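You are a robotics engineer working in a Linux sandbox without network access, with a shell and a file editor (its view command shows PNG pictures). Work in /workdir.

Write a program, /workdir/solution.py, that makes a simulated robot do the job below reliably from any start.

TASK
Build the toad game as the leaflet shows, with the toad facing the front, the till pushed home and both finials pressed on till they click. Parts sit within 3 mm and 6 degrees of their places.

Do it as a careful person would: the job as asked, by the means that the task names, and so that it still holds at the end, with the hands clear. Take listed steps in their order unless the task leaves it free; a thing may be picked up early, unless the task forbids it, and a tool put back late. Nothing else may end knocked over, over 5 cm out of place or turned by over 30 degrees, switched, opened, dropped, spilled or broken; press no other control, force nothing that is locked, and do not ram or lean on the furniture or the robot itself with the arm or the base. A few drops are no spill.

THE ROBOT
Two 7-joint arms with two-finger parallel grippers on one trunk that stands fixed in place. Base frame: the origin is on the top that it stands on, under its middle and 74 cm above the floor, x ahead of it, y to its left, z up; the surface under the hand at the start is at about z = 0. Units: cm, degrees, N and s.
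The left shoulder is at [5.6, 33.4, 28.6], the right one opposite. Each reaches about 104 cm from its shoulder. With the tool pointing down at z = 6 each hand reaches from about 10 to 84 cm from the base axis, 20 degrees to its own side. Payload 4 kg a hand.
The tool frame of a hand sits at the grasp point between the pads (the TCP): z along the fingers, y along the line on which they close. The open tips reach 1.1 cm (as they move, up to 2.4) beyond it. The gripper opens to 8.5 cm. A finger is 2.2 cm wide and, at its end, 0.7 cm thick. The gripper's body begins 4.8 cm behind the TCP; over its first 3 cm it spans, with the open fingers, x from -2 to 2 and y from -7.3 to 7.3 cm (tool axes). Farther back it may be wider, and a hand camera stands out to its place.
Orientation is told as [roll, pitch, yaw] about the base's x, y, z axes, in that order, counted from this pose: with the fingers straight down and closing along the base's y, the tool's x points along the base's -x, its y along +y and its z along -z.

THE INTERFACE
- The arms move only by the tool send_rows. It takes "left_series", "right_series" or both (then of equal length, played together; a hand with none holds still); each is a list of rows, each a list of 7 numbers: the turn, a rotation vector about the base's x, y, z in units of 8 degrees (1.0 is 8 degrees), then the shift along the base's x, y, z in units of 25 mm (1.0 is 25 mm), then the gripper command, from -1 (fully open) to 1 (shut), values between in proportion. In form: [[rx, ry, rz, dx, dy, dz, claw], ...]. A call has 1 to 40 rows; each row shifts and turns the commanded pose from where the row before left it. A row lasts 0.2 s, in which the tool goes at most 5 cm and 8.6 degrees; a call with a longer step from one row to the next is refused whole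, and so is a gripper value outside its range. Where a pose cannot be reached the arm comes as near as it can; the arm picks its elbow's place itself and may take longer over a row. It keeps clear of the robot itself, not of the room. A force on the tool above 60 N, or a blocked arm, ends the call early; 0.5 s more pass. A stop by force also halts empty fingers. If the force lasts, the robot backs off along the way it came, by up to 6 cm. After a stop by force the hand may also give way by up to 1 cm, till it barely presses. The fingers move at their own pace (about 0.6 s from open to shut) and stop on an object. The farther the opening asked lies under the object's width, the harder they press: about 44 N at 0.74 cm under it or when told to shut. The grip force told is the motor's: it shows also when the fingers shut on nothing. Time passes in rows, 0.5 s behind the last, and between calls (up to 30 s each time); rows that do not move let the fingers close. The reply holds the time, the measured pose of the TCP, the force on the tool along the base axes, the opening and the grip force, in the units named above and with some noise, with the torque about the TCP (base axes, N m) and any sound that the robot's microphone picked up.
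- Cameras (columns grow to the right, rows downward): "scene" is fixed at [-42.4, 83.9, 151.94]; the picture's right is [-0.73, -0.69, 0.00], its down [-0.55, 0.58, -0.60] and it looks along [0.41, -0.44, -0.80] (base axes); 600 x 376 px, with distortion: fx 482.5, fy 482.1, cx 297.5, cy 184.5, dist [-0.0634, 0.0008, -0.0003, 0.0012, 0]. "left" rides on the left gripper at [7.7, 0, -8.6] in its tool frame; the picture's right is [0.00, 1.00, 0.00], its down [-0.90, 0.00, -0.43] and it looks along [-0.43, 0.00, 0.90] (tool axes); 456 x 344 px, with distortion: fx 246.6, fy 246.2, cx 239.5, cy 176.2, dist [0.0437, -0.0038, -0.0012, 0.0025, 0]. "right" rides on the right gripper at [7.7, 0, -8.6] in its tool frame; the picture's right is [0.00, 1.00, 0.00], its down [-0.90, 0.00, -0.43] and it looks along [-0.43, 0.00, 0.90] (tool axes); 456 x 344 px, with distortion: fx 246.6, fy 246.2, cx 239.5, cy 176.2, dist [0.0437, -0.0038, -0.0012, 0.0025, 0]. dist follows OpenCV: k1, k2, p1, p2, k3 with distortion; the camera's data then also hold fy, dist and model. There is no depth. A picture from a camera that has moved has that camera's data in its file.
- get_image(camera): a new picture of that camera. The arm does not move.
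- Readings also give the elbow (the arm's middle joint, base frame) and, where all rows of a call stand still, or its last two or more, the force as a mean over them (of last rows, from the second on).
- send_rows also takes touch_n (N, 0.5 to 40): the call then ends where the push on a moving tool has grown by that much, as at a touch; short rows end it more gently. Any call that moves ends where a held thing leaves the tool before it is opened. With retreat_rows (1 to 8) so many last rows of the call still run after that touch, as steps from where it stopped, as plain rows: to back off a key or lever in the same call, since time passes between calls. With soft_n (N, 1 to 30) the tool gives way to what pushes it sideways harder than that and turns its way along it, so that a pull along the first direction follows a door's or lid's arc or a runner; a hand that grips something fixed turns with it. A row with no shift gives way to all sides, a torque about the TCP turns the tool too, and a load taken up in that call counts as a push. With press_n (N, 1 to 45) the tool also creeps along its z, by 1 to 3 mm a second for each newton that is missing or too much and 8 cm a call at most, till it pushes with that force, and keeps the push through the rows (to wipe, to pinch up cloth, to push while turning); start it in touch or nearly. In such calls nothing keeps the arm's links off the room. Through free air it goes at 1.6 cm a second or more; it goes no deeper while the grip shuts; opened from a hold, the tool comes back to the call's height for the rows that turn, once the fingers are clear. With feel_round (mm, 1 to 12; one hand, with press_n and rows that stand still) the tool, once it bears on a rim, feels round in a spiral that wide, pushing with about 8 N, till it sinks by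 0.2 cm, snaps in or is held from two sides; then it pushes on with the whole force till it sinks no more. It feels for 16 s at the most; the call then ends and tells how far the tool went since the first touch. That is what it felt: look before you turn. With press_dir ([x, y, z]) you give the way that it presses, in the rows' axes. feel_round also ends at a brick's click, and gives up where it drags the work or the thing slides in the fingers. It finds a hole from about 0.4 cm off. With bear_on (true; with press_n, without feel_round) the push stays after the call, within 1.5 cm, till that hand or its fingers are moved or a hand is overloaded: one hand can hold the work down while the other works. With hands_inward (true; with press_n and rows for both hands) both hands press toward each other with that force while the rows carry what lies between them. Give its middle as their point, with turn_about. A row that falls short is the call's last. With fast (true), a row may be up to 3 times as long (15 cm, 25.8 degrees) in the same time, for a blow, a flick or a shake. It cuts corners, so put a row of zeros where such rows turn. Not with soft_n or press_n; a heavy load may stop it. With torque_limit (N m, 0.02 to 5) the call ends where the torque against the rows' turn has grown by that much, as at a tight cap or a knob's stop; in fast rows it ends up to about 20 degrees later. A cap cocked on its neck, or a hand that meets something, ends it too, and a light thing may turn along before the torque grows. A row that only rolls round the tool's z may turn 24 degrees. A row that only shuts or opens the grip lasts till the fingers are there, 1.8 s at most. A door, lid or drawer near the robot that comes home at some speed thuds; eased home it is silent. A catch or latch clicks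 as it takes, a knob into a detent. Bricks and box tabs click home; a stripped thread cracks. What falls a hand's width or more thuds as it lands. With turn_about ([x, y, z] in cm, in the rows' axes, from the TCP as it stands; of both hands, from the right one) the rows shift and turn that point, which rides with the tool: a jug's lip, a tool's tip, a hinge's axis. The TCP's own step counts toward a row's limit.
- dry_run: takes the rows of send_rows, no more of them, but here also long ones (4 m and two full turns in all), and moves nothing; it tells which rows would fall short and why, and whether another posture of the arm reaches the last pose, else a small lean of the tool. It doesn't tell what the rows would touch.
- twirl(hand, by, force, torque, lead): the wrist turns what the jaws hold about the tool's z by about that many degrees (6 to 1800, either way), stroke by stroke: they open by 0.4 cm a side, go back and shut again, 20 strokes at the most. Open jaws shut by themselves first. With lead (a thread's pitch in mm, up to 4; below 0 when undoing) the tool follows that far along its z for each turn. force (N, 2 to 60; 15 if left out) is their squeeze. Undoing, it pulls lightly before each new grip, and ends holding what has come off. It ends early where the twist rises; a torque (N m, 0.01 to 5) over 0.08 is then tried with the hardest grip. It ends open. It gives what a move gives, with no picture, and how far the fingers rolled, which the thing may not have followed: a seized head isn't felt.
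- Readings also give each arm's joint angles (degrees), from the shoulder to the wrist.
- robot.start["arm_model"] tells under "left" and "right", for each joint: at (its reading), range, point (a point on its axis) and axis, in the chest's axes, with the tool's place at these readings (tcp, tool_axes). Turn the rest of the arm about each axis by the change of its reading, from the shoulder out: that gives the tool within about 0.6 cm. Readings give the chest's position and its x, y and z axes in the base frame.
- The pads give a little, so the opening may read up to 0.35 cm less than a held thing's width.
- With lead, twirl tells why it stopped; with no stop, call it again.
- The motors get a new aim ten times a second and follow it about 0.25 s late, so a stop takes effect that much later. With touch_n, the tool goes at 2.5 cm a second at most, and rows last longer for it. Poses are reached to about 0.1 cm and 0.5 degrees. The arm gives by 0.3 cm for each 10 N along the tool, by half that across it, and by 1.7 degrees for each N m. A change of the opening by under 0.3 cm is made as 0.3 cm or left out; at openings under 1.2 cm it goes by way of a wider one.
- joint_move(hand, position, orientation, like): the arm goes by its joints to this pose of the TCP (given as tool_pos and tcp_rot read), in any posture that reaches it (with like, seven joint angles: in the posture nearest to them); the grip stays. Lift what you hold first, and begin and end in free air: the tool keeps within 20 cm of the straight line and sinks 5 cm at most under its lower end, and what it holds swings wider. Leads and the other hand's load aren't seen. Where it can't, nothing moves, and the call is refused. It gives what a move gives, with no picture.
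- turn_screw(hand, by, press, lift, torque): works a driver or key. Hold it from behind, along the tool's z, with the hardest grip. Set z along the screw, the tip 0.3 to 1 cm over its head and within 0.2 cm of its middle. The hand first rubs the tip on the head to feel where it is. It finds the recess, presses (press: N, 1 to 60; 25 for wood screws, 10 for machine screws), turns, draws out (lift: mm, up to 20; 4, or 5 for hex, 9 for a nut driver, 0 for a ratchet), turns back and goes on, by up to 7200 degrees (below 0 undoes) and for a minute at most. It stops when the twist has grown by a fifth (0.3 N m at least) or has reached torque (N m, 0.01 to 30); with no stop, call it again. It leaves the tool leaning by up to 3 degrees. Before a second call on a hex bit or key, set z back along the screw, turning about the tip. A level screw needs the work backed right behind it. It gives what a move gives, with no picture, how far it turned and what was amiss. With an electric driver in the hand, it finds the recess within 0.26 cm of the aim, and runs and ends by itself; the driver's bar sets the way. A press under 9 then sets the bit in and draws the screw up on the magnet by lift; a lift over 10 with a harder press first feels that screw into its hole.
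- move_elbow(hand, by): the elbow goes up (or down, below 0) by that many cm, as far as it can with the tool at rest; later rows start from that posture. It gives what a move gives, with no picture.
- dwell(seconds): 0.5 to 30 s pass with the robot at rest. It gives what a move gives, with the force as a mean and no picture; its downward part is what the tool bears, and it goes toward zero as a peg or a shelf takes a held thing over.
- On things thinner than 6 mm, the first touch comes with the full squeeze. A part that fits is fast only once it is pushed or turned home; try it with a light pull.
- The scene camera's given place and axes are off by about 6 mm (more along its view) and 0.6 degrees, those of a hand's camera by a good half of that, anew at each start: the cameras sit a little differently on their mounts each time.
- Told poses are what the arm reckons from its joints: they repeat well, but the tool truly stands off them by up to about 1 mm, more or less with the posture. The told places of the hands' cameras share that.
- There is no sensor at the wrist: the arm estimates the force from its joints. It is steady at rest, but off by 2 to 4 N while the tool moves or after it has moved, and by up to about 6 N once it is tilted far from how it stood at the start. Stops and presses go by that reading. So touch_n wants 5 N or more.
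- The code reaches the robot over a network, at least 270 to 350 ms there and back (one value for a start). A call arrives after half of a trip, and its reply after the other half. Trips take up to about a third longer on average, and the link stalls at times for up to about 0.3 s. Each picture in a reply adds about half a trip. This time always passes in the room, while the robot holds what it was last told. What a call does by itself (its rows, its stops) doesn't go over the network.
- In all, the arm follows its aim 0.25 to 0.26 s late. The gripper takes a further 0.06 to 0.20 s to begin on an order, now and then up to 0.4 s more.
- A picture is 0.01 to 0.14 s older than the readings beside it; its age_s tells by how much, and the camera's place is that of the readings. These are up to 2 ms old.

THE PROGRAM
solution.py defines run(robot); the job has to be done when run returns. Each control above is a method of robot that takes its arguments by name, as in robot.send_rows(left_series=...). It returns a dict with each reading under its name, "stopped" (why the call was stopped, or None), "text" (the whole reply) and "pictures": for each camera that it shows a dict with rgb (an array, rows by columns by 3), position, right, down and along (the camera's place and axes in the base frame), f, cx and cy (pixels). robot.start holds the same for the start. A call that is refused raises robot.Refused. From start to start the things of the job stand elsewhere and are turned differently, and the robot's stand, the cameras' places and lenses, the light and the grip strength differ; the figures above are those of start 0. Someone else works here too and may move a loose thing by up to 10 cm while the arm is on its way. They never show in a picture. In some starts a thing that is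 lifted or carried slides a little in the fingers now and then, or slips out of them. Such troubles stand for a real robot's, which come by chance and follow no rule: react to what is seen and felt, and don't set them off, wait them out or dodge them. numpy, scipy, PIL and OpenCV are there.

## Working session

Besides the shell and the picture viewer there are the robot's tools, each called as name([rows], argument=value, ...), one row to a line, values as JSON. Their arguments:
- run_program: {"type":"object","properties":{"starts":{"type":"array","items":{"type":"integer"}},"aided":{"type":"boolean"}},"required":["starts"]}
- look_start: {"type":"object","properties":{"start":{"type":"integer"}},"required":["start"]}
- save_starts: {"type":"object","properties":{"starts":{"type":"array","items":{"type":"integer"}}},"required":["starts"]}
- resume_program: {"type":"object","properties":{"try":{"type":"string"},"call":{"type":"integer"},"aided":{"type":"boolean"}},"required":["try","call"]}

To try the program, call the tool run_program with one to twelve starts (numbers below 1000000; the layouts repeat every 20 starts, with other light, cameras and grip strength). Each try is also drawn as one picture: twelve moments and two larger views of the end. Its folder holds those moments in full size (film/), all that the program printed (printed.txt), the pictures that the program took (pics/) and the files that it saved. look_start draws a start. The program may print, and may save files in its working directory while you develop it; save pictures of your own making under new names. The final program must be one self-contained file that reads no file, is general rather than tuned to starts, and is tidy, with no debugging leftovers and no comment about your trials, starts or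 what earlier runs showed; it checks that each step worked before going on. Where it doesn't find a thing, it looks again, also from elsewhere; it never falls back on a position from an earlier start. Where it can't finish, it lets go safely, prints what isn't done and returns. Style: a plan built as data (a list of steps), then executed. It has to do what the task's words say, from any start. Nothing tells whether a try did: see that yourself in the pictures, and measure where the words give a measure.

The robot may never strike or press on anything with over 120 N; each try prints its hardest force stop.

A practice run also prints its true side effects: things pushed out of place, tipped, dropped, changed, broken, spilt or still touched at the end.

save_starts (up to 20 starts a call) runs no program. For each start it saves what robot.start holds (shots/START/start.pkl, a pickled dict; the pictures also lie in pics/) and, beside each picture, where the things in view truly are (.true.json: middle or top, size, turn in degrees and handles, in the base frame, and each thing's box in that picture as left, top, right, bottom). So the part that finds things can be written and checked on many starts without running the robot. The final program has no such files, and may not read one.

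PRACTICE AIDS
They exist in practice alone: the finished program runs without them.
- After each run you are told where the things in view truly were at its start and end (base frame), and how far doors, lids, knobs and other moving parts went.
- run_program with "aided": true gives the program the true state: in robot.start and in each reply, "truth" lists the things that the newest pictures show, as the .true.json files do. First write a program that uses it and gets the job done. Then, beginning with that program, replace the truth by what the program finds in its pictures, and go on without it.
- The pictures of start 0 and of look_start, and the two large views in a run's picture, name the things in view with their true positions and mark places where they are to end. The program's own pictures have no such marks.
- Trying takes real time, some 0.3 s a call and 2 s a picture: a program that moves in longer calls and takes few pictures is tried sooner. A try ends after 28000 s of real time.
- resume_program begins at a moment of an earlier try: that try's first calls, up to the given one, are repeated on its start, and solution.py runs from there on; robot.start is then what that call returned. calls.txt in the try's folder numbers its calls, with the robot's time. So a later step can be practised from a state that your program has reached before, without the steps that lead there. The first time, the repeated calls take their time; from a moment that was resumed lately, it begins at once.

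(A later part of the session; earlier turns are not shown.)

```bash
cd /workdir; python build.py final; python chk.py | grep -v unused; awk 'length>120' solution.py; cat src/n_job.py src/o_build.py
```

```text
2434 lines
# ---------------------------------------------------------------------------
# The job
# ---------------------------------------------------------------------------

AIRSPACE = Shape(1.5, green=[box((-11, 11), (-9, 9), (0, 16.5))])


def overhead(point, height, yaw):
    return shift(np.clip(point[0], 22, 52), point[1], height) @ turn(Z, yaw) @ DOWN


class Askew(Setback):
    """A part lies so in the fingers that it has to be set down and taken anew."""


class Workshop:
    """The two arms and what they know of the table: moving about and looking."""

    def __init__(self, robot):
        self.robot, self.scene, self.surveyed = robot, Scene(), False
        self.arms = self.right, self.left = Arm(robot, "right"), Arm(robot, "left")
        self.right.other, self.left.other = self.left, self.right

    def crossing_height(self, arm, path):
        """The least height at which the hand and its part pass well over everything along a path."""
        if len(self.scene.furnishing) < len(FURNISHING):
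            return CLEAR_HEIGHT - 8
        obstacles = self.scene.bodies(arm.part) + [Body(AIRSPACE, self.scene.cabinet)]
        load = hands([SAME], max(arm.gap, arm.opening))
        load += [Body(arm.part.shape, inv(arm.grip.tool))] if arm.part else []
        for height in range(8, CLEAR_HEIGHT, 2):
            tools = [raised(tool, height) for tool in path[::2] + path[-1:]]
            movers = [Body(shape, tool @ place) for tool in tools for shape, place in load]
            if min(lowest(*body) for body in movers) > 3 and clearance(movers, obstacles, 2.1) > 2:
                return height
        return CLEAR_HEIGHT

    def transit(self, arm, goal):
        """Takes a hand straight up, across and straight down to a pose."""
        path, posture = arm.swing(goal)
        arm.parked = False
        height = self.crossing_height(arm, path)
        path = [raised(pose, height) for pose in path]
        easy = not arm.twisted()
        if easy:
            rise = between(arm.sent, path[0], 3.5) + path[:1] if path[0][2, 3] > arm.sent[2, 3] + 0.3 else []
            easy = arm.play(rise + path[1:]) and not arm.cramped(posture)
            if arm.stopped:
                raise Setback(f"the {arm.side} arm met something")
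        if not easy:
            self.unwind(arm, goal, posture)
            arm.go(raised(goal, height))
        if not arm.at(goal):
            arm.go(goal)

    def unwind(self, arm, goal, posture):
        """Takes an arm by its joints over a goal, if need be by way of its own side: to an easy posture, or to any."""
        if arm.tool[2, 3] < CLEAR_HEIGHT - 2:
            arm.glide(raised(arm.sent, CLEAR_HEIGHT))
        over = raised(goal, CLEAR_HEIGHT)
        poses = [shift(share * ((40, 20 * arm.outward, over[2, 3]) - over[:3, 3]) + rise * Z) @ over
                 for share, rise in ((0, 0), (0.3, 0), (0.6, 3), (1, 6))]
        for choosy, pose in itertools.product((True, False), poses):
            if (choosy or not arm.at(over)) and (postures := arm.chain.postures(pose)):
                like = min(postures, key=lambda angles: abs(angles[6] - posture[6])).tolist()
                with suppress(self.robot.Refused):
                    arm.rearrange(pose, **({"like": like} if choosy else {}))
                    break
        if not arm.at(over):
            arm.glide(over)

    def park(self, arm):
        """Takes an arm out to its side, with its elbow too."""
        if not arm.parked:
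            poses = [overhead((33, 50 * arm.outward), 36, yaw) for yaw in range(0, 360, 45)]
            self.transit(arm, min(poses, key=lambda pose: arm.strain(pose) + apart(arm.tool, pose)[1] / 90))
            if arm.outward * arm.elbow[1] < 30:
                easiest = min(poses, key=arm.strain)
                self.unwind(arm, easiest, arm.chain.postures(easiest)[0])
            arm.parked = True

    def give_turn(self, arm):
        """Clears the table's airspace for one arm."""
        self.park(arm.other)

    def view(self, arm, point, height, yaw):
        arm.opening = arm.opening if arm.part else OPEN
        self.transit(arm, overhead(point, height, yaw))
        return arm.look()

    def views_round(self, arm, point, height, yaws, off=5):
        return [self.view(arm, point - off * turn(Z, yaw)[:3, 0], height, yaw) for yaw in yaws]

    def looker(self, point):
        """The arm that is to look at a place: one whose camera isn't blocked by a part, and that is near."""
        arm = min(self.arms, key=lambda arm: (
            bool(arm.part), arm.outward * point[1] < -15, arm.parked, -arm.outward * point[1]))
        self.give_turn(arm)
        return arm

    def survey(self):
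        """Finds the furnishing, calibrates each hand's camera on the cabinet and finds the parts."""
        overviews = {arm: self.view(arm, (34, y), 42, 0) for arm, y in ((self.right, -22), (self.left, 28))}
        views = list(overviews.values())
        if not self.scene.find_furnishing(FURNISHING["cabinet"], views):
            self.find_cabinet()
        for arm, tray in (self.left, "rack"), (self.right, "board"):
            self.give_turn(arm)
            self.calibrate(arm, overviews[arm])
            self.scene.find_trays(views)
            self.scene.find_furnishing(FURNISHING["leaflet"], views)
            if tray in self.scene.furnishing:
                self.explore(self.scene.furnishing[tray].middle, [overviews[arm]])
        self.search(thorough=False)
        self.surveyed = True

    def calibrate(self, arm, overview):
        cabinet = self.scene.furnishing["cabinet"]
        for _ in range(3):
            views = [overview, *self.views_round(arm, cabinet.middle, 26, (-90, 180), off=-2)]
            arm.reconcile(views)
            if calibrate(arm.camera, views, cabinet):
                return
            self.find_cabinet()
            self.give_turn(arm)
            overview = self.view(arm, cabinet.middle, 38, 0)
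        raise Setback("the cabinet can't be measured")

    def find_cabinet(self):
        """Looks for the cabinet from higher up, from more and more places."""
        known, views = self.scene.furnishing.get("cabinet"), []
        for point in [known.middle if known else (32, 5), (32, 5), (32, -12), (32, 24)]:
            arm = self.looker(point)
            views += [self.view(arm, point, 38, yaw) for yaw in (-90, 180)]
            if not self.surveyed:
                find_cast([view for view in views if view.camera is arm.camera])
            if self.scene.find_furnishing(FURNISHING["cabinet"], views):
                self.scene.refine(self.scene.furnishing["cabinet"], views)
                return
        raise Setback("the cabinet can't be found")

    def explore(self, point, earlier=(), thorough=False):
        """Looks at a place from several sides, forgets the parts that are gone from there and adds those not known."""
        arm, scene, views = self.looker(point), self.scene, []
        yaws = (180, 90, -90, 0) if arm is self.left else (180, -30, -90, 90)
        for yaw in yaws[:4 if thorough else 2]:
            with suppress(Setback):
                views += self.views_round(arm, point, 25 + scene.ground(point) / 2, [yaw], 6 * thorough)
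        if not views:
            return
        if thorough:    # what has fallen may lie close to the cabinet
            self.track_cabinet(*views, glimpse=True)
        held = [arm.part for arm in self.arms]
        scene.loose = [part for part in scene.loose if part in held or not (part.lost or scene.gone(part, views))]
        known = len(scene.loose)
        views += earlier
        for name in *TRAYS, "leaflet":
            scene.revise(FURNISHING[name], views)
        scene.find_parts(views, point, thorough)
        for part in scene.loose[known:]:
            scene.refine(part, views)

    def search(self, places=(), thorough=True):
        """Looks for the parts whose whereabouts aren't known: at some likely places first, then all over the table."""
        start = places[0] if places else np.zeros(3)
        grid = [np.array((x, y, 0.0)) for x in (24, 44) for y in range(-44, 45, 22)]
        for point in [*places, *sorted(grid, key=lambda point: length(point - start))]:
            if self.scene.missing():
                self.explore(point, thorough=thorough)

    def track_cabinet(self, *views, glimpse=False):
        """Follows small shifts of the cabinet. A mere glimpse of it is too little to tell that it is gone."""
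        cabinet = self.scene.furnishing["cabinet"]
        pose, found = settle(cabinet, views, (0.3, 0.3, 0, 0, 0, 1.5), self.scene.bodies(cabinet), (7, 3, 1.5))
        if found.support > 0.28:
            cabinet.pose = pose
        elif found.count > 30 and not glimpse:
            cabinet.lost = True
            raise Setback("the cabinet isn't where it was")

    def track_part(self, arm, view):
        """Measures how a wall or the till lies between the fingers, in which it may have slid or pivoted."""
        part, pads = arm.part, np.array((0, 0, fingertip(arm.grip.width) - 0.8))
        follow = follow_till if part.shape is TILL else follow_wall
        held, support = follow(part.shape, view, inv(arm.grip.tool), pads, [*view.hand, *self.scene.bodies(part)])
        if support < 0.3:
            raise Askew(f"the {part.kind.name} has shifted in the fingers")
        arm.grip, part.pose = arm.grip._replace(tool=inv(held)), view.tool @ held
MOST_TRIES = 24     # for one step
MOST_TIME = 3600    # seconds for the whole job


class Hopeless(Exception):
    """The job can't be finished."""


def as_closed(grip, meant, closed):
    """A grip as it turns out where the fingers close a little off the pose that was meant."""
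    return grip._replace(tool=grip.tool @ shift(apply(inv(meant), closed[:3, 3]) * (1, 0, 1)))


class Builder(Workshop):
    """Carries out the steps of a plan."""

    def __init__(self, robot, plan):
        super().__init__(robot)
        self.plan, self.doubted = plan, set()
        self.actions = {
            "set in": self.set_in, "slide down": self.slide_down, "slide in": self.slide_in,
            "check facing": self.check_facing, "press down": partial(self.press, forces=[12]),
            "click on": self.click_on, "push home": self.push_home}

    def planner(self, part, step, cabinet=None):
        return Planner(self.scene, self.arms, part, step, self.scene.cabinet if cabinet is None else cabinet)

    @property
    def holder(self):
        return next((arm for arm in self.arms if arm.part), None)

    @property
    def clicked(self):
        """Whether a click has been heard since a part was last picked up."""
        return any(arm.clicked for arm in self.arms)

    def undone(self):
        fitted = self.scene.fitted
        return [step for step in self.plan if step.name not in fitted or not fitted[step.name].fast]

    def build(self):
        """Works through the plan. It is done when a last look shows every part in its seat."""
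        tries = Counter()
        while max(tries.values(), default=0) < MOST_TRIES and max(arm.clock for arm in self.arms) < MOST_TIME:
            step = next(iter(self.undone()), None)
            name = step.name if step else "last look"
            try:
                if not self.surveyed:
                    if tries:
                        self.withdraw()
                    self.survey()
                if any(thing.lost for thing in [*self.scene.loose, self.scene.furnishing["cabinet"]]):
                    self.regain()
                    continue
                if step:
                    self.advance(step)
                else:
                    self.review()
                    if not self.undone():
                        return
            except (Setback, self.robot.Refused) as setback:
                print(f"{name}: {setback}")
            tries[name] += 1
        raise Hopeless(f"no progress with the {name}")

    def advance(self, step):
        """Brings a step on by one carry, or makes its part fast once it is in."""
        if step.name in self.scene.fitted:
            self.actions[step.finish](step)
            self.scene.fitted[step.name].fast = True
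        elif arm := self.holder or self.fetch(step):
            try:
                self.deliver(arm, step)
            except Askew as setback:
                print(f"{step.name}: {setback}")
                self.set_aside(self.holder)

    def withdraw(self):
        """Lets go of what is still held and takes the hands clear."""
        for _ in range(3):
            with suppress(Setback, self.robot.Refused):
                if self.holder:
                    self.set_aside(self.holder)
        for arm in self.arms * 2:
            with suppress(Setback, self.robot.Refused):
                self.park(arm)

    # Checking the work

    def regain(self):
        """Finds again what has been moved or has fallen. A fall may have hit the game, or ended in a seat."""
        scene, cabinet = self.scene, self.scene.furnishing["cabinet"]
        if cabinet.lost:
            self.find_cabinet()
        if scene.fitted and any(part.lost and length(part.middle[:2] - cabinet.middle[:2]) < 14 + part.shape.radius
                                and part.middle[2] > DECK for part in scene.loose):
            self.review()
        lost = [part for part in scene.loose if part.lost]
        scene.loose = [part for part in scene.loose if not part.lost]
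        scene.mistakes += lost
        self.search([part.middle for part in lost])
        for step, part in itertools.product(self.plan, list(scene.loose)):
            seated = part.lies_as(Fitted(step.kind, step.seat, cabinet), 0.25, 6)
            if seated and step.name not in {*scene.fitted, *self.doubted}:
                scene.seat_part(step.name, part, step.seat, not step.finish)
                self.doubted.add(step.name)

    def front_views(self):
        cabinet = self.scene.furnishing["cabinet"]
        yaws = heading(cabinet.pose[:3, 1]) + np.array([-45, 45])
        return self.views_round(self.looker(cabinet.middle), cabinet.middle, 28, yaws)

    def check_facing(self, step):
        """A square foot also fits its socket turned. Then the part counts as loose, to be taken out again."""
        scene, views = self.scene, self.front_views()
        for view in views:
            self.track_cabinet(view)
        fitted = scene.fitted.pop(step.name)
        turned = [Thing(step.kind, fitted.pose @ turn(Z, angle)) for angle in range(0, 360, 90)]
        merits = [scene.refine(part, views) * max(scene.agreement(part, views).score, 1) for part in turned]
        if max(merits) > 1.1 * merits[0]:
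            scene.loose.append(turned[np.argmax(merits)])
            raise Setback("it doesn't face the front")
        scene.fitted[step.name] = fitted

    def review(self):
        """Looks the game over from both sides of its front."""
        scene, views = self.scene, self.front_views()
        self.inspect(views)
< truncated lines 319-398 >
...ength(part.middle - before) > 0.6
        part.lost |= support < (0.45 if moved else 0.2)
        if moved or any(other.lost for other in self.scene.loose):
            raise Setback("a part isn't where it was seen")
        if part.shape in WALLS and slope(part.pose[:3, 2]) < 10:    # one view from above tells its ends badly
            along = part.pose[:3, 0]
            part.pose = shift((before - part.middle) @ along * along) @ part.pose

    def deliver(self, arm, step):
        """Takes the part in a hand to its seat, or to where it can be taken anew."""
        part = arm.part
        if "red" in part.kind.colours and not arm.grip.rough:
            self.track_part(arm, arm.look())
        planner = self.planner(part, step)
        target = next(filter(None, (planner.onward(arm, arm.grip, carries) for carries in (1, 2, 3))), None)
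        if not target:
            raise Askew(f"the {part.kind.name} can't be brought on as it is held")
        if target.place != "seat":
            return (self.set_down if target.place == "table" else self.hand_over)(arm, target)
        seat = inv(self.scene.cabinet) @ target.pose
        self.give_turn(arm)
        with self.scene.attempt(arm, target.pose @ arm.grip.tool):
            self.actions[step.insert](arm, step, seat)
        self.scene.seat_part(step.name, part, seat, not step.finish)
        self.release(arm, target.opening)
        if step.insert == "slide in":
            arm.move(-2 * self.scene.cabinet[:3, 1], 0.8)
        arm.move(3 * Z, 0.8)
        arm.go(raised(arm.sent, OVER_GAME))
        arm.set_fingers(OPEN)
        self.inspect([arm.look()])

    def release(self, arm, opening):
        arm.part = None
        arm.set_fingers(opening)

    def set_aside(self, arm):
        target = self.planner(arm.part, None).riddance(arm, arm.grip)
        if not target:
            raise Setback("there is no place to set the part down")
        self.set_down(arm, target)

    def set_down(self, arm, target):
        part, tool = arm.part, target.pose @ arm.grip.tool
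        self.give_turn(arm)
        self.transit(arm, shift(0, 0, 2 + part.shape.radius) @ tool)
        arm.feel(shift(0, 0, -0.8) @ tool, 0.5)
        part.lost = True
        self.release(arm, target.opening)
        arm.move(7 * way_out(tool), 1.5)
        self.explore(part.middle)
        self.search([part.middle])

    def hand_over(self, giver, target):
        """Holds a part out, and lets go of it once the other hand has it."""
        def aside(arm, tool):
            return shift(0, 14 * arm.outward, 0) @ tool @ shift(0, 0, -8)

        part, taker = giver.part, giver.other
        self.give_turn(giver)
        self.transit(giver, target.pose @ giver.grip.tool)
        part.pose = part.pose @ target.twin
        taker.opening = OPEN
        self.transit(taker, aside(taker, part.pose @ target.grip.tool))
        taker.go(part.pose @ target.grip.tool @ shift(0, 0, -8), 2)
        seen, found = settle(part, [taker.look()], (0.3, 0.3, 0.3, 3, 3, 3), hands([giver.tool], giver.gap))
        tool = (seen if found.support > 0.65 else part.pose) @ target.grip.tool
        taker.set_fingers(target.opening)
        taker.feel(tool, 0.5, TOUCH + 3)
        if taker.at(tool, 0.4):
            taker.set_fingers(SHUT)
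        if taker.fits(target.grip):
            self.release(giver, giver.gap + 1.6)
            taker.part, taker.grip = part, as_closed(target.grip, tool, taker.tool)
        idle = giver if taker.part else taker
        idle.set_fingers(max(idle.opening, target.opening))
        clear = aside(idle, idle.sent)
        idle.go(idle.sent @ shift(0, 0, -8), 1.5)
        idle.go(clear)
        self.park(idle)
        if idle is taker:
            raise Askew(f"the {part.kind.name} couldn't be handed over")

    # Bringing parts into their seats

    def aim(self, arm, seat, offset):
        """The tool's pose that puts the part in its seat, but for an offset in the cabinet's frame."""
        return self.scene.cabinet @ shift(offset) @ seat @ arm.grip.tool

    def sight(self, arm, follow=True, glimpse=False):
        view = arm.look()
        self.track_cabinet(view, glimpse=glimpse)
        if not arm.fits(arm.grip):
            raise Askew(f"the {arm.part.kind.name} has shifted in the fingers")
        if follow and "red" in arm.part.kind.colours:
            self.track_part(arm, view)

    def short_by(self, arm, seat, back=Z):
        """How far each corner of the part in the hand still is from its seat, along a direction of the cabinet."""
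        part = inv(self.scene.cabinet) @ arm.tool @ inv(arm.grip.tool)
        return (apply(part, arm.part.shape.corners) - apply(seat, arm.part.shape.corners)) @ back

    def set_in(self, arm, step, seat):
        """Lowers a small part into its socket or onto its pin. A touch on the rim tells how deep it then has to go."""
        gate = step.gates[0][2]
        self.transit(arm, self.aim(arm, seat, max(gate + 2, 18.5 - seat[2, 3]) * Z))
        for side in 1, -1, 1:
            self.sight(arm)
            beside = side * np.array(step.beside)
            arm.go(self.aim(arm, seat, beside + (gate + 1.6) * Z))
            arm.feel(self.aim(arm, seat, beside + (gate - 0.7) * Z))
            slid = self.short_by(arm, seat).mean() - gate
            if -0.4 < slid < 1.4:
                arm.grip = arm.grip._replace(tool=arm.grip.tool @ shift(slid * arm.tool[2, :3]))
                arm.move(GAP * Z)
                self.sight(arm)
                arm.close_in(self.aim(arm, seat, (gate + GAP) * Z))
                arm.feel(self.aim(arm, seat, -0.4 * Z))
                if self.short_by(arm, seat).mean() > 0.28:
                    arm.press(10, feel_round=2)
                    arm.feel(shift(0, 0, -gate - 1) @ arm.sent)
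                if self.short_by(arm, seat).mean() < 0.28:
                    return
            arm.move(2.5 * Z, 1)
        raise Askew(f"the {step.name} won't go in")

    def slide_down(self, arm, step, seat):
        """Threads a wall's ends into their grooves and slides it down to the deck."""
        leaning = seat @ turn(Y, 1 - len(step.gates))       # a side wall's top keeps off the tall groove's bottom
        self.transit(arm, self.aim(arm, leaning, step.gates[0] + 3.5 * Z))
        self.sight(arm)
        for gate in step.gates:
            if not any(self.thread(arm, leaning, gate, width) for width in (0.12, 0.18, 0.18, 0.25)):
                raise Askew(f"the {step.name} won't enter its grooves")
        for _ in range(4):
            arm.feel(self.aim(arm, seat, -0.8 * Z), 0.5, TOUCH + 2)
            left = self.short_by(arm, seat).mean()
            if left < 2.2:
                return
            arm.glide(self.aim(arm, seat, (left + 0.5) * Z), 0.4, touch_n=2 * TOUCH)
            self.sight(arm)
        raise Askew(f"the {step.name} sticks in its grooves")

    def thread(self, arm, seat, gate, width):
        """Wriggles a wall's foot down into the mouths of its grooves; backs out if it won't enter."""
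        arm.feel(self.aim(arm, seat, gate + 1.1 * Z), 0.5)
        self.sight(arm)
        arm.go(self.aim(arm, seat, gate + 0.4 * Z))
        angles, heights = np.linspace(0, 10 * np.pi, 40), np.linspace(0.3, -0.8, 40)
        wriggles = [shift(width * np.sin(angle), width * np.cos(angle), 0) @ turn(Z, 3.5 * width * np.sin(1.4 * angle))
                    for angle in angles]
        arm.play([self.aim(arm, seat @ wriggle, gate + height * Z) for wriggle, height in zip(wriggles, heights)],
                 touch_n=TOUCH + 3)
        arm.feel(self.aim(arm, seat, gate - 1.6 * Z))
        self.sight(arm, follow=gate[2] > 5)     # lower down, the posts hide the wall's end
        depth = gate[2] - self.short_by(arm, seat)
        if depth.min() < 0.8:
            arm.move((depth.max() + 1.1) * Z, 0.7)
        return depth.min() >= 0.8

    def slide_in(self, arm, step, seat):
        """Lines the till up before its opening and slides it nearly home."""
        for rise in 0, 0, -0.25, 0.25:
            gate = step.gates[0] + rise * Z
            self.transit(arm, self.aim(arm, seat, gate + (0, 2.3, 14)))     # the front corners show beside the till
            self.sight(arm)
            arm.go(self.aim(arm, seat, gate - GAP * Y + 12 * Z))
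            arm.go(self.aim(arm, seat, gate - GAP * Y + 2 * Z))
            self.track_part(arm, arm.look())
            try:
                if self.enter(arm, seat, gate):
                    arm.feel(self.aim(arm, seat, (0, -AJAR, 0.1)), 0.4, TOUCH + 5)
                    self.track_cabinet(arm.look(), glimpse=True)
                    if self.short_by(arm, seat, -Y).mean() < 2.5:
                        return
            finally:
                if arm.part and self.short_by(arm, seat, -Y).mean() >= 2.5:
                    arm.glide(self.aim(arm, seat, gate - GAP * Y), 0.5)
        raise Askew("the till won't go in")

    def enter(self, arm, seat, gate):
        """Leads one corner of the till into the opening, lays it against the side and swings the other in."""
        cocked = seat @ about((5, 6, 0), turn(Z, 4))
        for pose, offset, guarded in ((cocked, (-0.3, -GAP, 0), True), (cocked, (-0.3, 0.45, 0), True),
                                      (cocked, (0.17, 0.45, 0), False), (seat, (0.15, 0.45, 0), True),
                                      (seat, (0.03, 1.6, 0), True)):
            goal = self.aim(arm, pose, gate + offset)
            arm.feel(goal, 0.25) if guarded else arm.glide(goal, 0.15)
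            if not arm.at(goal, 0.3, 1.5):
                return False
        self.sight(arm, glimpse=True)
        return self.short_by(arm, seat, -Y).mean() < -gate[1] - 1

    def bring_fingertips(self, poses, lift):
        """Takes the handier arm's shut fingers to above the easiest of some poses; gives that arm and pose."""
        obstacles = self.scene.bodies()
        arm, pose = min(itertools.product(self.arms, poses), key=lambda pair: (
            pair[0].strain(pair[1]) + 2 * pair[0].parked + apart(pair[0].tool, pair[1])[1] / 90
            - 20 * room([shift(0, 0, 0.3) @ pair[1]], SHUT, obstacles, 0.2)))
        self.give_turn(arm)
        arm.opening = SHUT
        self.transit(arm, shift(0, 0, lift) @ pose)
        return arm, pose

    def press(self, step, forces):
        """Presses a part down at each of its tops. It counts as loose if it then stands too high or too low."""
        part = self.scene.fitted[step.name]
        if any(abs(self.press_top(part, top, forces)) > slack for top, slack in part.kind.tops):
            self.scene.unseat(step.name)
            self.doubted.add(step.name)
            raise Setback("it doesn't sit at the height of its seat")

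    def click_on(self, step):
        """Presses a part on till it has clicked, which it may already have done as it was set in."""
        for forces in (25, 45), (45,):
            self.press(step, forces)
            if self.clicked:
                return
        print(f"{step.name}: it sits at the height of its seat, but no click was heard")

    def press_top(self, part, top, forces):
        """Presses with the shut fingers, harder till the part clicks. A touch then tells how high it still stands."""
        tips = shift(apply(part.pose, top) + fingertip(SHUT) * Z)
        arm, pose = self.bring_fingertips([tips @ turn(Z, yaw) @ DOWN for yaw in range(0, 360, 30)], 5)
        pressing = grounded(gripper_shapes(SHUT)[0], pose, [part])
        arm.set_fingers(SHUT)

        def height():
            arm.feel(shift(0, 0, -1) @ pressing)
            return (arm.tool - pressing)[2, 3]

        found = height()
        for force in forces if found > -0.6 else []:
            arm.press(force, 6)
            found = height()
            if self.clicked:
                break
        arm.glide(shift(0, 0, 1.5) @ arm.sent, 1)
        arm.go(raised(arm.sent, OVER_GAME))
        return found

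    def push_home(self, step):
        """Pushes on the till's knob with the shut fingers, a little past where it is home."""
        till = self.scene.fitted[step.name].pose
        inward = till[:3, 1]
        arm, start = self.bring_fingertips([till @ shift(0, -6.3, 0.8 + fingertip(SHUT)) @ turn(Z, yaw) @ DOWN
                                            for yaw in (-90, 90)], 10)
        arm.go(start, 0.5, touch_n=TOUCH + 3)
        arm.glide(shift(2.9 * inward) @ start, 0.25, touch_n=30)
        arm.move(-1.5 * inward, 0.8)
        arm.go(raised(arm.sent, OVER_GAME))

    # Making room

    def drag(self, planner):
        """Slides a wall that can't be gripped where it lies to where it can."""
        drag, planner.part.lost = planner.dragging(), True
        if not drag:
            raise Setback("the part can't be reached")
        arm, start = drag.arm, drag.way[0]
        self.give_turn(arm)
        arm.opening = SPREAD
        with self.scene.attempt(arm, start):
            self.transit(arm, shift(0, 0, 8) @ start)
        arm.feel(shift(0, 0, -1) @ start, 0.5)
        touch = shift(0, 0, (arm.tool - start)[2, 3])
        planner.part.pose = drag.landing
        arm.play([touch @ tool for tool in [start] * 3 + drag.way], press_n=8, press_dir=[0, 0, -1])
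        arm.move(8 * Z, 1.5)

    def make_room(self, till, step):
        """Pushes the cabinet back a little, if something stands in the till's way."""
        scene = self.scene
        for distance in np.arange(1, 4.6, 0.5):
            planner = self.planner(till, step, scene.cabinet @ shift(0, distance, 0))
            if clearance([Body(CABINET, planner.cabinet)], planner.around, 1) > 0.3 and planner.can_seat():
                break
        else:
            raise Setback("there is no room at the seat")
        pushers = [(arm, scene.cabinet @ shift(0, -10.1, 4.7 + fingertip(OPEN)) @ turn(Z, yaw) @ DOWN)
                   for arm in self.arms for yaw in (-90, 90)]
        arm, tool = min(pushers, key=lambda pusher: pusher[0].strain(pusher[1]) + pusher[0].parked
                        - 10 * room([shift(-0.8 * scene.cabinet[:3, 1]) @ pusher[1]], OPEN, planner.around))
        inward = scene.cabinet[:3, 1]
        self.give_turn(arm)
        arm.opening = OPEN
        self.transit(arm, shift(10 * Z - 0.8 * inward) @ tool)
        self.track_cabinet(arm.look())
        arm.go(shift(-0.8 * inward) @ tool, 0.5, touch_n=TOUCH + 3)
        arm.glide(shift((distance + 0.2) * inward) @ tool, 0.3, touch_n=25)
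        arm.move(-0.8 * inward)
        arm.move(10 * Z)
        scene.furnishing["cabinet"].lost = True


def run(robot):
    builder = Builder(robot, PLAN)
    try:
        builder.build()
        outcome = "The toad game is built."
    except Exception as trouble:    # whatever it is, the hands still have to let go and get clear
        undone = [step.name for step in builder.undone()] or ["the last look"]
        outcome = f"Giving up: {trouble}. Not done: {', '.join(undone)}."
    builder.withdraw()
    print(outcome)
```

```bash
cd /workdir; sed -n 150,407p src/d_view.py
```

```text
    def tally(self, colour):
        return sum((self.votes(layer, colour) for layer in self.layers), np.zeros(self.grid.shape[:2]))

    def accord(self, colour):
        """How well the views' patches of this colour coincide; it is greatest at the height of what they show."""
        return np.sum(np.maximum(self.tally(colour), 0) ** 2)

    def blobs(self, colour, area):
        """Middles of the patches on whose colour the views agree, the largest first."""
        agreed = self.tally(colour) > 0.4 * np.maximum(sum(layer[2] for layer in self.layers), 1)
        _, _, stats, middles = cv2.connectedComponentsWithStats(np.uint8(agreed))
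        areas = stats[:, cv2.CC_STAT_AREA] * self.cell ** 2
        return [self.middle + np.r_[(middles[label] - self.half) * self.cell, 0]
                for label in 1 + np.argsort(-areas[1:]) if areas[label] > area]

    def match(self, group, pose, colours, span):
        """Slides a group of bodies from a pose by up to span; gives the best fit of their colours."""
        drawing = patches(Body(shape, pose @ place) for shape, place in group)
        corners = np.vstack([patch.points for patch in drawing])
        ends = np.cumsum([len(patch.points) for patch in drawing])[:-1]
        steps = np.ceil(np.broadcast_to(span, 2) / self.cell).astype(int)
        total, stencils = np.zeros(2 * steps[::-1] + 1, np.float32), []
        for layer in self.layers:
            eye = layer[0].eye
            cast = eye + (corners - eye) * (eye[2] - self.middle[2]) / np.maximum(eye[2] - corners[:, 2:], 1)
            cells = (cast - self.middle)[:, :2] / self.cell + self.half
            low = np.maximum(np.floor(cells.min(0)), steps).astype(int)
            high = np.minimum(np.ceil(cells.max(0)) + 1, 2 * self.half + 1 - steps).astype(int)
            if np.any(high <= low):
                continue
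            canvas = np.zeros(3 * (high - low)[::-1], np.uint8)
            for patch, corners_here in zip(drawing, np.split(3 * (cells - low) + 1, ends)):
                if patch.normal is None or patch.normal @ (eye - patch.points[0]) > 0:
                    fill(canvas, corners_here, colours.index(patch.colour) + 1 if patch.colour in colours else 0)
            canvas = canvas[1::3, 1::3]
            window = np.s_[low[1] - steps[1]:high[1] + steps[1], low[0] - steps[0]:high[0] + steps[0]]
            for number, colour in enumerate(colours, 1):
                stencil = np.float32(canvas == number)
                if stencil.any():
                    total += cv2.matchTemplate(self.votes(layer, colour)[window], stencil, cv2.TM_CCORR)
            stencils.append((layer[2][window], canvas > 0))
        row, column = np.unravel_index(total.argmax(), total.shape)
        seen = sum(known[row:, column:][:len(used), :len(used.T)][used].sum() for known, used in stencils)
        whole = max((used.sum() for _, used in stencils), default=0)
        slid = shift(*(np.array([column, row]) - steps) * self.cell, 0) @ pose
        return Match(total.max() * self.cell ** 2, total.max() / (seen + 1), seen / (whole + 1), slid)


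# ---------------------------------------------------------------------------
# Measuring things by their edges
# ---------------------------------------------------------------------------

# A shape in a view. Its pose is placing(values), for the values that are to be measured.
Sighting = namedtuple("Sighting", "shape view placing blockers")
Outline = namedtuple("Outline", "points pixels normals weights")
Measure = namedtuple("Measure", "values support count")


def outline(shape, pose, view, blockers):
    """Points where a view shows a shape against another colour, or a fold of it; with pixels, normals, colours."""
    edges, eye = shape.edges, apply(inv(pose), view.eye)
    rays = eye - edges.points
    facing = np.sort([(unit(rays) * normals).sum(1) for normals in (edges.first, edges.second)], axis=0)
    sharp = (edges.first * edges.second).sum(1) < 0.5
    folds = sharp & (facing[0] > 0.12) & np.isin(edges.colours, ("red", "wood"))
    edges = edges._replace(colours=np.char.add(edges.colours, np.where(folds, " fold", "")))
    chosen = np.flatnonzero(folds | (facing[0] * facing[1] < 0))
    pixels = view.project(apply(pose, edges.points[chosen]))
    chosen = chosen[np.all((pixels > 5) & (pixels < np.array(view.light.shape[1::-1]) - 6), axis=1)]
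    points, tangents, first, second, colours = (column[chosen] for column in edges)
    across = np.cross(rays[chosen], tangents)
    beside = points + 0.006 * across * np.sign((across * (first + second)).sum(1, keepdims=True))
    if shape is CABINET:    # beside a face that is seen edge on, the deck shows instead
        share, within_edge = shape.entry(eye, 2 * points - beside)
        colours = np.where((colours == "green") & np.isfinite(share), within_edge, colours)
    hits = [other.entry(apply(inv(place), view.eye), apply(inv(place) @ pose, np.vstack([points, beside])))
            for other, place in [Body(shape, pose), *blockers]]
    shares, met = (np.array(column) for column in zip(*hits))
    backdrop = np.where(np.isfinite(shares.min(0)), met[shares.argmin(0), np.arange(2 * len(points))], "")
    ranges = length(rays[chosen])
    clear = (shares.min(0)[:len(points)] > 1 - 0.06 / ranges) & (backdrop[len(points):] != colours)
    clear &= length(across) > 0.2 * ranges
    pixels, ahead, outside = (view.project(apply(pose, places[clear])) for places in (
        points, points + 0.01 * tangents, beside))
    normals = unit((ahead - pixels)[:, ::-1] * (1, -1))
    normals *= np.sign(((outside - pixels) * normals).sum(1, keepdims=True))
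    return points[clear], pixels, normals, colours[clear]


def trace(shape, pose, view, blockers, reach):
    """Looks across the expected outline, so many pixels each way, for the edge of the thing's colour."""
    points, pixels, normals, colours = outline(shape, pose, view, blockers)
    offsets, weights = np.zeros(len(points)), np.zeros(len(points))
    steps = np.arange(-reach - 2.5, reach + 2.6, 0.5)
    for colour in set(colours):
        own = colours == colour
        places = pixels[own, None] + steps[:, None] * normals[own, None]
        light, chance = sample(view.light, places), sample(view.chance[colour], places)
        tone = np.exp(np.insert(MATERIALS[LOOKS.get(colour, colour)][0][1] + view.camera.cream, 1, 0))
        rise = light[:, 2:] - light[:, :-2]
        fold = colour.endswith("fold")
        shading = 0.6 if fold else 0.75
        rise = length(rise - shading * (rise @ unit(tone))[..., None] * unit(tone))[:, 3:-3]
        before, peak, after = rise[:, :-2], rise[:, 1:-1], rise[:, 2:]
        fitting = (0.05 + chance[:, :-10]) * (chance[:, 10:] if fold else 1.1 - chance[:, 10:])
        merit = (peak >= before) * (peak > after) * peak * fitting * (1 - 0.4 * (steps[5:-5] / reach) ** 2)
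        best = np.arange(len(merit)), merit.argmax(1)
        bend = np.minimum(before[best] - 2 * peak[best] + after[best], -1e-9)
        offsets[own] = steps[5:-5][best[1]] + np.clip(0.25 * (before[best] - after[best]) / bend, -0.25, 0.25)
        grain = 0.0015 + 0.01 * light.mean((1, 2))
        weights[own] = (merit[best] > 0) * fitting[best] / (1 + (grain / (peak[best] + 1e-9)) ** 2)
    return Outline(points, pixels + offsets[:, None] * normals, normals, weights)


def measure(sightings, spreads, reaches=(5, 2.5, 1.5)):
    """The values at which the shapes' outlines lie on the pictures' edges.

    The spreads tell how far each value is expected to lie from zero.
    """
    spreads = np.array(spreads, float)
    free = np.flatnonzero(spreads)
    values = np.zeros(len(spreads))
    for reach in reaches:
        traces = [trace(shape, placing(values), view, blockers, reach) for shape, view, placing, blockers in sightings]

        def misses(trial):
            return np.concatenate([((s.view.project(apply(s.placing(trial), t.points)) - t.pixels) * t.normals).sum(1)
                                   for s, t in zip(sightings, traces)])

        miss = misses(values)
        slopes = np.array([misses(values + 0.01 * step) - miss for step in np.diag(spreads)[free]]).T / 0.01
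        trust = np.concatenate([t.weights * 300 / (20 + t.weights.sum()) for t in traces])
        change = np.zeros(len(free))
        for width in np.geomspace(reach, 0.25 * reach, 6):
            closeness = 1 / (1 + ((miss + slopes @ change) / width) ** 2) ** 2
            weighted = slopes.T * trust * closeness
            normal = weighted @ slopes + np.eye(len(free))
            change = np.linalg.solve(normal, -weighted @ miss - values[free] / spreads[free])
        values[free] += change * spreads[free]
    near = np.abs(miss + slopes @ change) < 1
    return Measure(values, np.concatenate([t.weights for t in traces])[near].sum() / (len(miss) + 5), len(miss))


def nudged(body, values):
    """A body's pose after a small motion about its middle, along the base's axes."""
    return about(apply(body.pose, body.shape.middle), small_motion(values)) @ body.pose


def shown(view, error):
    """How things seem to move if a view's camera is off by a small motion."""
    return view.pose @ inv(view.pose @ small_motion(error))


def settle(body, views, spreads, blockers=(), reaches=(5, 2.5, 1.5)):
    """A body's pose as its edges in the views give it, and how well they support it.

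    Several views also tell what is left of the error in the camera's bearing.
    """
    def placing(view, values):
        return shown(view, np.r_[0, 0, 0, values[6:], 0]) @ nudged(body, values)

    sightings = [Sighting(body.shape, view, partial(placing, view), [*view.hand, *blockers]) for view in views]
    bearing = 0.2 if len(views) > 1 else 0
    found = measure(sightings, [*spreads, bearing, bearing], reaches)
    return nudged(body, found.values), found


def follow_wall(shape, view, held, pads, blockers):
    """A wall's pose in the tool frame, in which it may have slid or pivoted; and how well the view supports it.

    The hand sees it edge on, with glare along it: the edges across it fix the pose, those along it only check it.
    """
    points, _, normals, _ = outline(shape, view.tool @ held, view, blockers)
    if len(points) < 8:
        return held, 0
    logs, across = np.log(view.light + 0.05), np.abs(normals[:, 1]) > 0.7
    rises = [length(cv2.Sobel(logs, -1, *order)) for order in ((0, 1), (1, 0))]
    rows, columns = (rise / (rise + 1.2) for rise in rises)
    columns = cv2.dilate(columns, np.ones((1, 3), np.uint8))
    weights = np.where(across, 0.25, 3 / max(1, np.sum(~across)))
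    best = np.zeros(3)
    for spans in (np.s_[-0.2:0.21:0.1, -0.4:2.6:0.1, -12:12.1:0.5],
                  np.s_[-0.12:0.13:0.03, -0.15:0.16:0.025, -0.75:0.8:0.125]):
        trials = best + np.mgrid[spans].reshape(3, -1).T
        pivots = Rotation.from_rotvec(trials[:, 2:] * Y, degrees=True).as_matrix()
        moved = (apply(held, points) - pads) @ pivots.transpose(0, 2, 1) + pads + (trials[:, :2] @ [X, Z])[:, None]
        pixels = view.project(apply(view.tool, moved))
        support = np.where(across, sample(rows, pixels), sample(columns, pixels)) @ weights
        doubt = 0.12 * np.log1p(np.sum((trials * (10, 10, 1)) ** 2, axis=1)) + 7 * trials[:, 0] ** 2
        best = trials[np.argmax(support - doubt)]
    return about(pads, shift(best[0], 0, best[1]) @ turn(Y, best[2])) @ held, support.max() / weights.sum()


def follow_till(shape, view, held, pads, blockers):
    """The same for the till, whose edges show well enough to be traced from a number of guesses."""
    def fit(start, reaches):
        def moved(values):
            return about(pads, small_motion(values)) @ start

        sighting = Sighting(shape, view, lambda values: view.tool @ moved(values), blockers)
        found = measure([sighting], (0.15, 0.03, 0.15, 0.1, 1.5, 0.1), reaches)
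        return moved(found.values), found.support

    def merit(found):
        pose, support = found
        return support - 0.1 * length(apply(pose @ inv(held), pads) - pads) - 0.01 * apart(pose, held)[1]

    starts = [about(pads, shift(-slide * view.tool[2, :3]) @ turn(Y, pivot)) @ held
              for slide in (0, 0.4, 0.8, 1.4) for pivot in (0, -4, 4, -9, 9, -15, 15)]
    return fit(max((fit(start, (5, 2.5)) for start in starts), key=merit)[0], (2.5, 1.5))


def common_tones(views):
    """The tones of the largest even areas in some views. Whatever the colour cast, the deck's is one of them."""
    tones = np.vstack([view.tones[view.open > 0] for view in views]) - CREAM
    counts, edges, _ = np.histogram2d(*tones.T, bins=60, range=[(-0.9, 0.9)] * 2)
    counts = cv2.GaussianBlur(counts, (0, 0), 1)
    peaks = np.argwhere(counts == cv2.dilate(counts, np.ones((5, 5), np.uint8)))
    return [CREAM + (edges[peak] + edges[peak + 1]) / 2 for peak in peaks[np.argsort(-counts[tuple(peaks.T)])[:8]]]


def balance(views, cream):
    """Takes a tone for the deck's in the views of one camera."""
    for view in views:
        view.camera.cream = cream
        view.develop()


def deck_tone(views, cabinet):
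    deck = apply(cabinet.pose, [[(x, y, DECK) for x in np.linspace(-4, 4, 9) for y in (-8, -2, -1, 0, 6, 7, 8)]])
    tones = np.vstack([sample(view.tones, view.project(deck))[sample(view.open, view.project(deck)) > 0.99]
                       for view in views])
    return np.median(tones, axis=0) if len(tones) else CREAM


def calibrate(camera, views, cabinet):
    """Finds a camera's mount error and colour cast, and the cabinet's pose. False if the views disagree.

    The cabinet fixes the camera's bearing from afar, the hand's own pads from close by.
    """
    def cabinet_pose(number, values):
        arm_error = np.r_[values[12:15], 0, 0, 0] + values[15 + 6 * number:][:6]
        return shown(views[number], values[6:12] + arm_error) @ nudged(cabinet, values)

    def pads_pose(view, values):
        return shown(view, values[6:12]) @ view.tool

    far = [Sighting(CABINET, view, partial(cabinet_pose, number), view.hand) for number, view in enumerate(views)]
    near = [Sighting(PADS, view, partial(pads_pose, view), ()) for view in views]
    spreads = [1, 1, 0, 0, 0, 3] + [0.4] * 6 + [0.12] * 3 + [0.04] * 6 * len(views)
    balance(views, deck_tone(views, cabinet))
    for sightings, reaches in (far, (9, 6, 3)), (far + near, (7, 5, 3, 2, 1.5)):
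        found = measure(sightings, spreads, reaches)
        if found.support < 0.4:
            return False
        cabinet.pose, camera.error = nudged(cabinet, found.values), camera.error @ small_motion(found.values[6:12])
        balance(views, deck_tone(views, cabinet))
    return True
```

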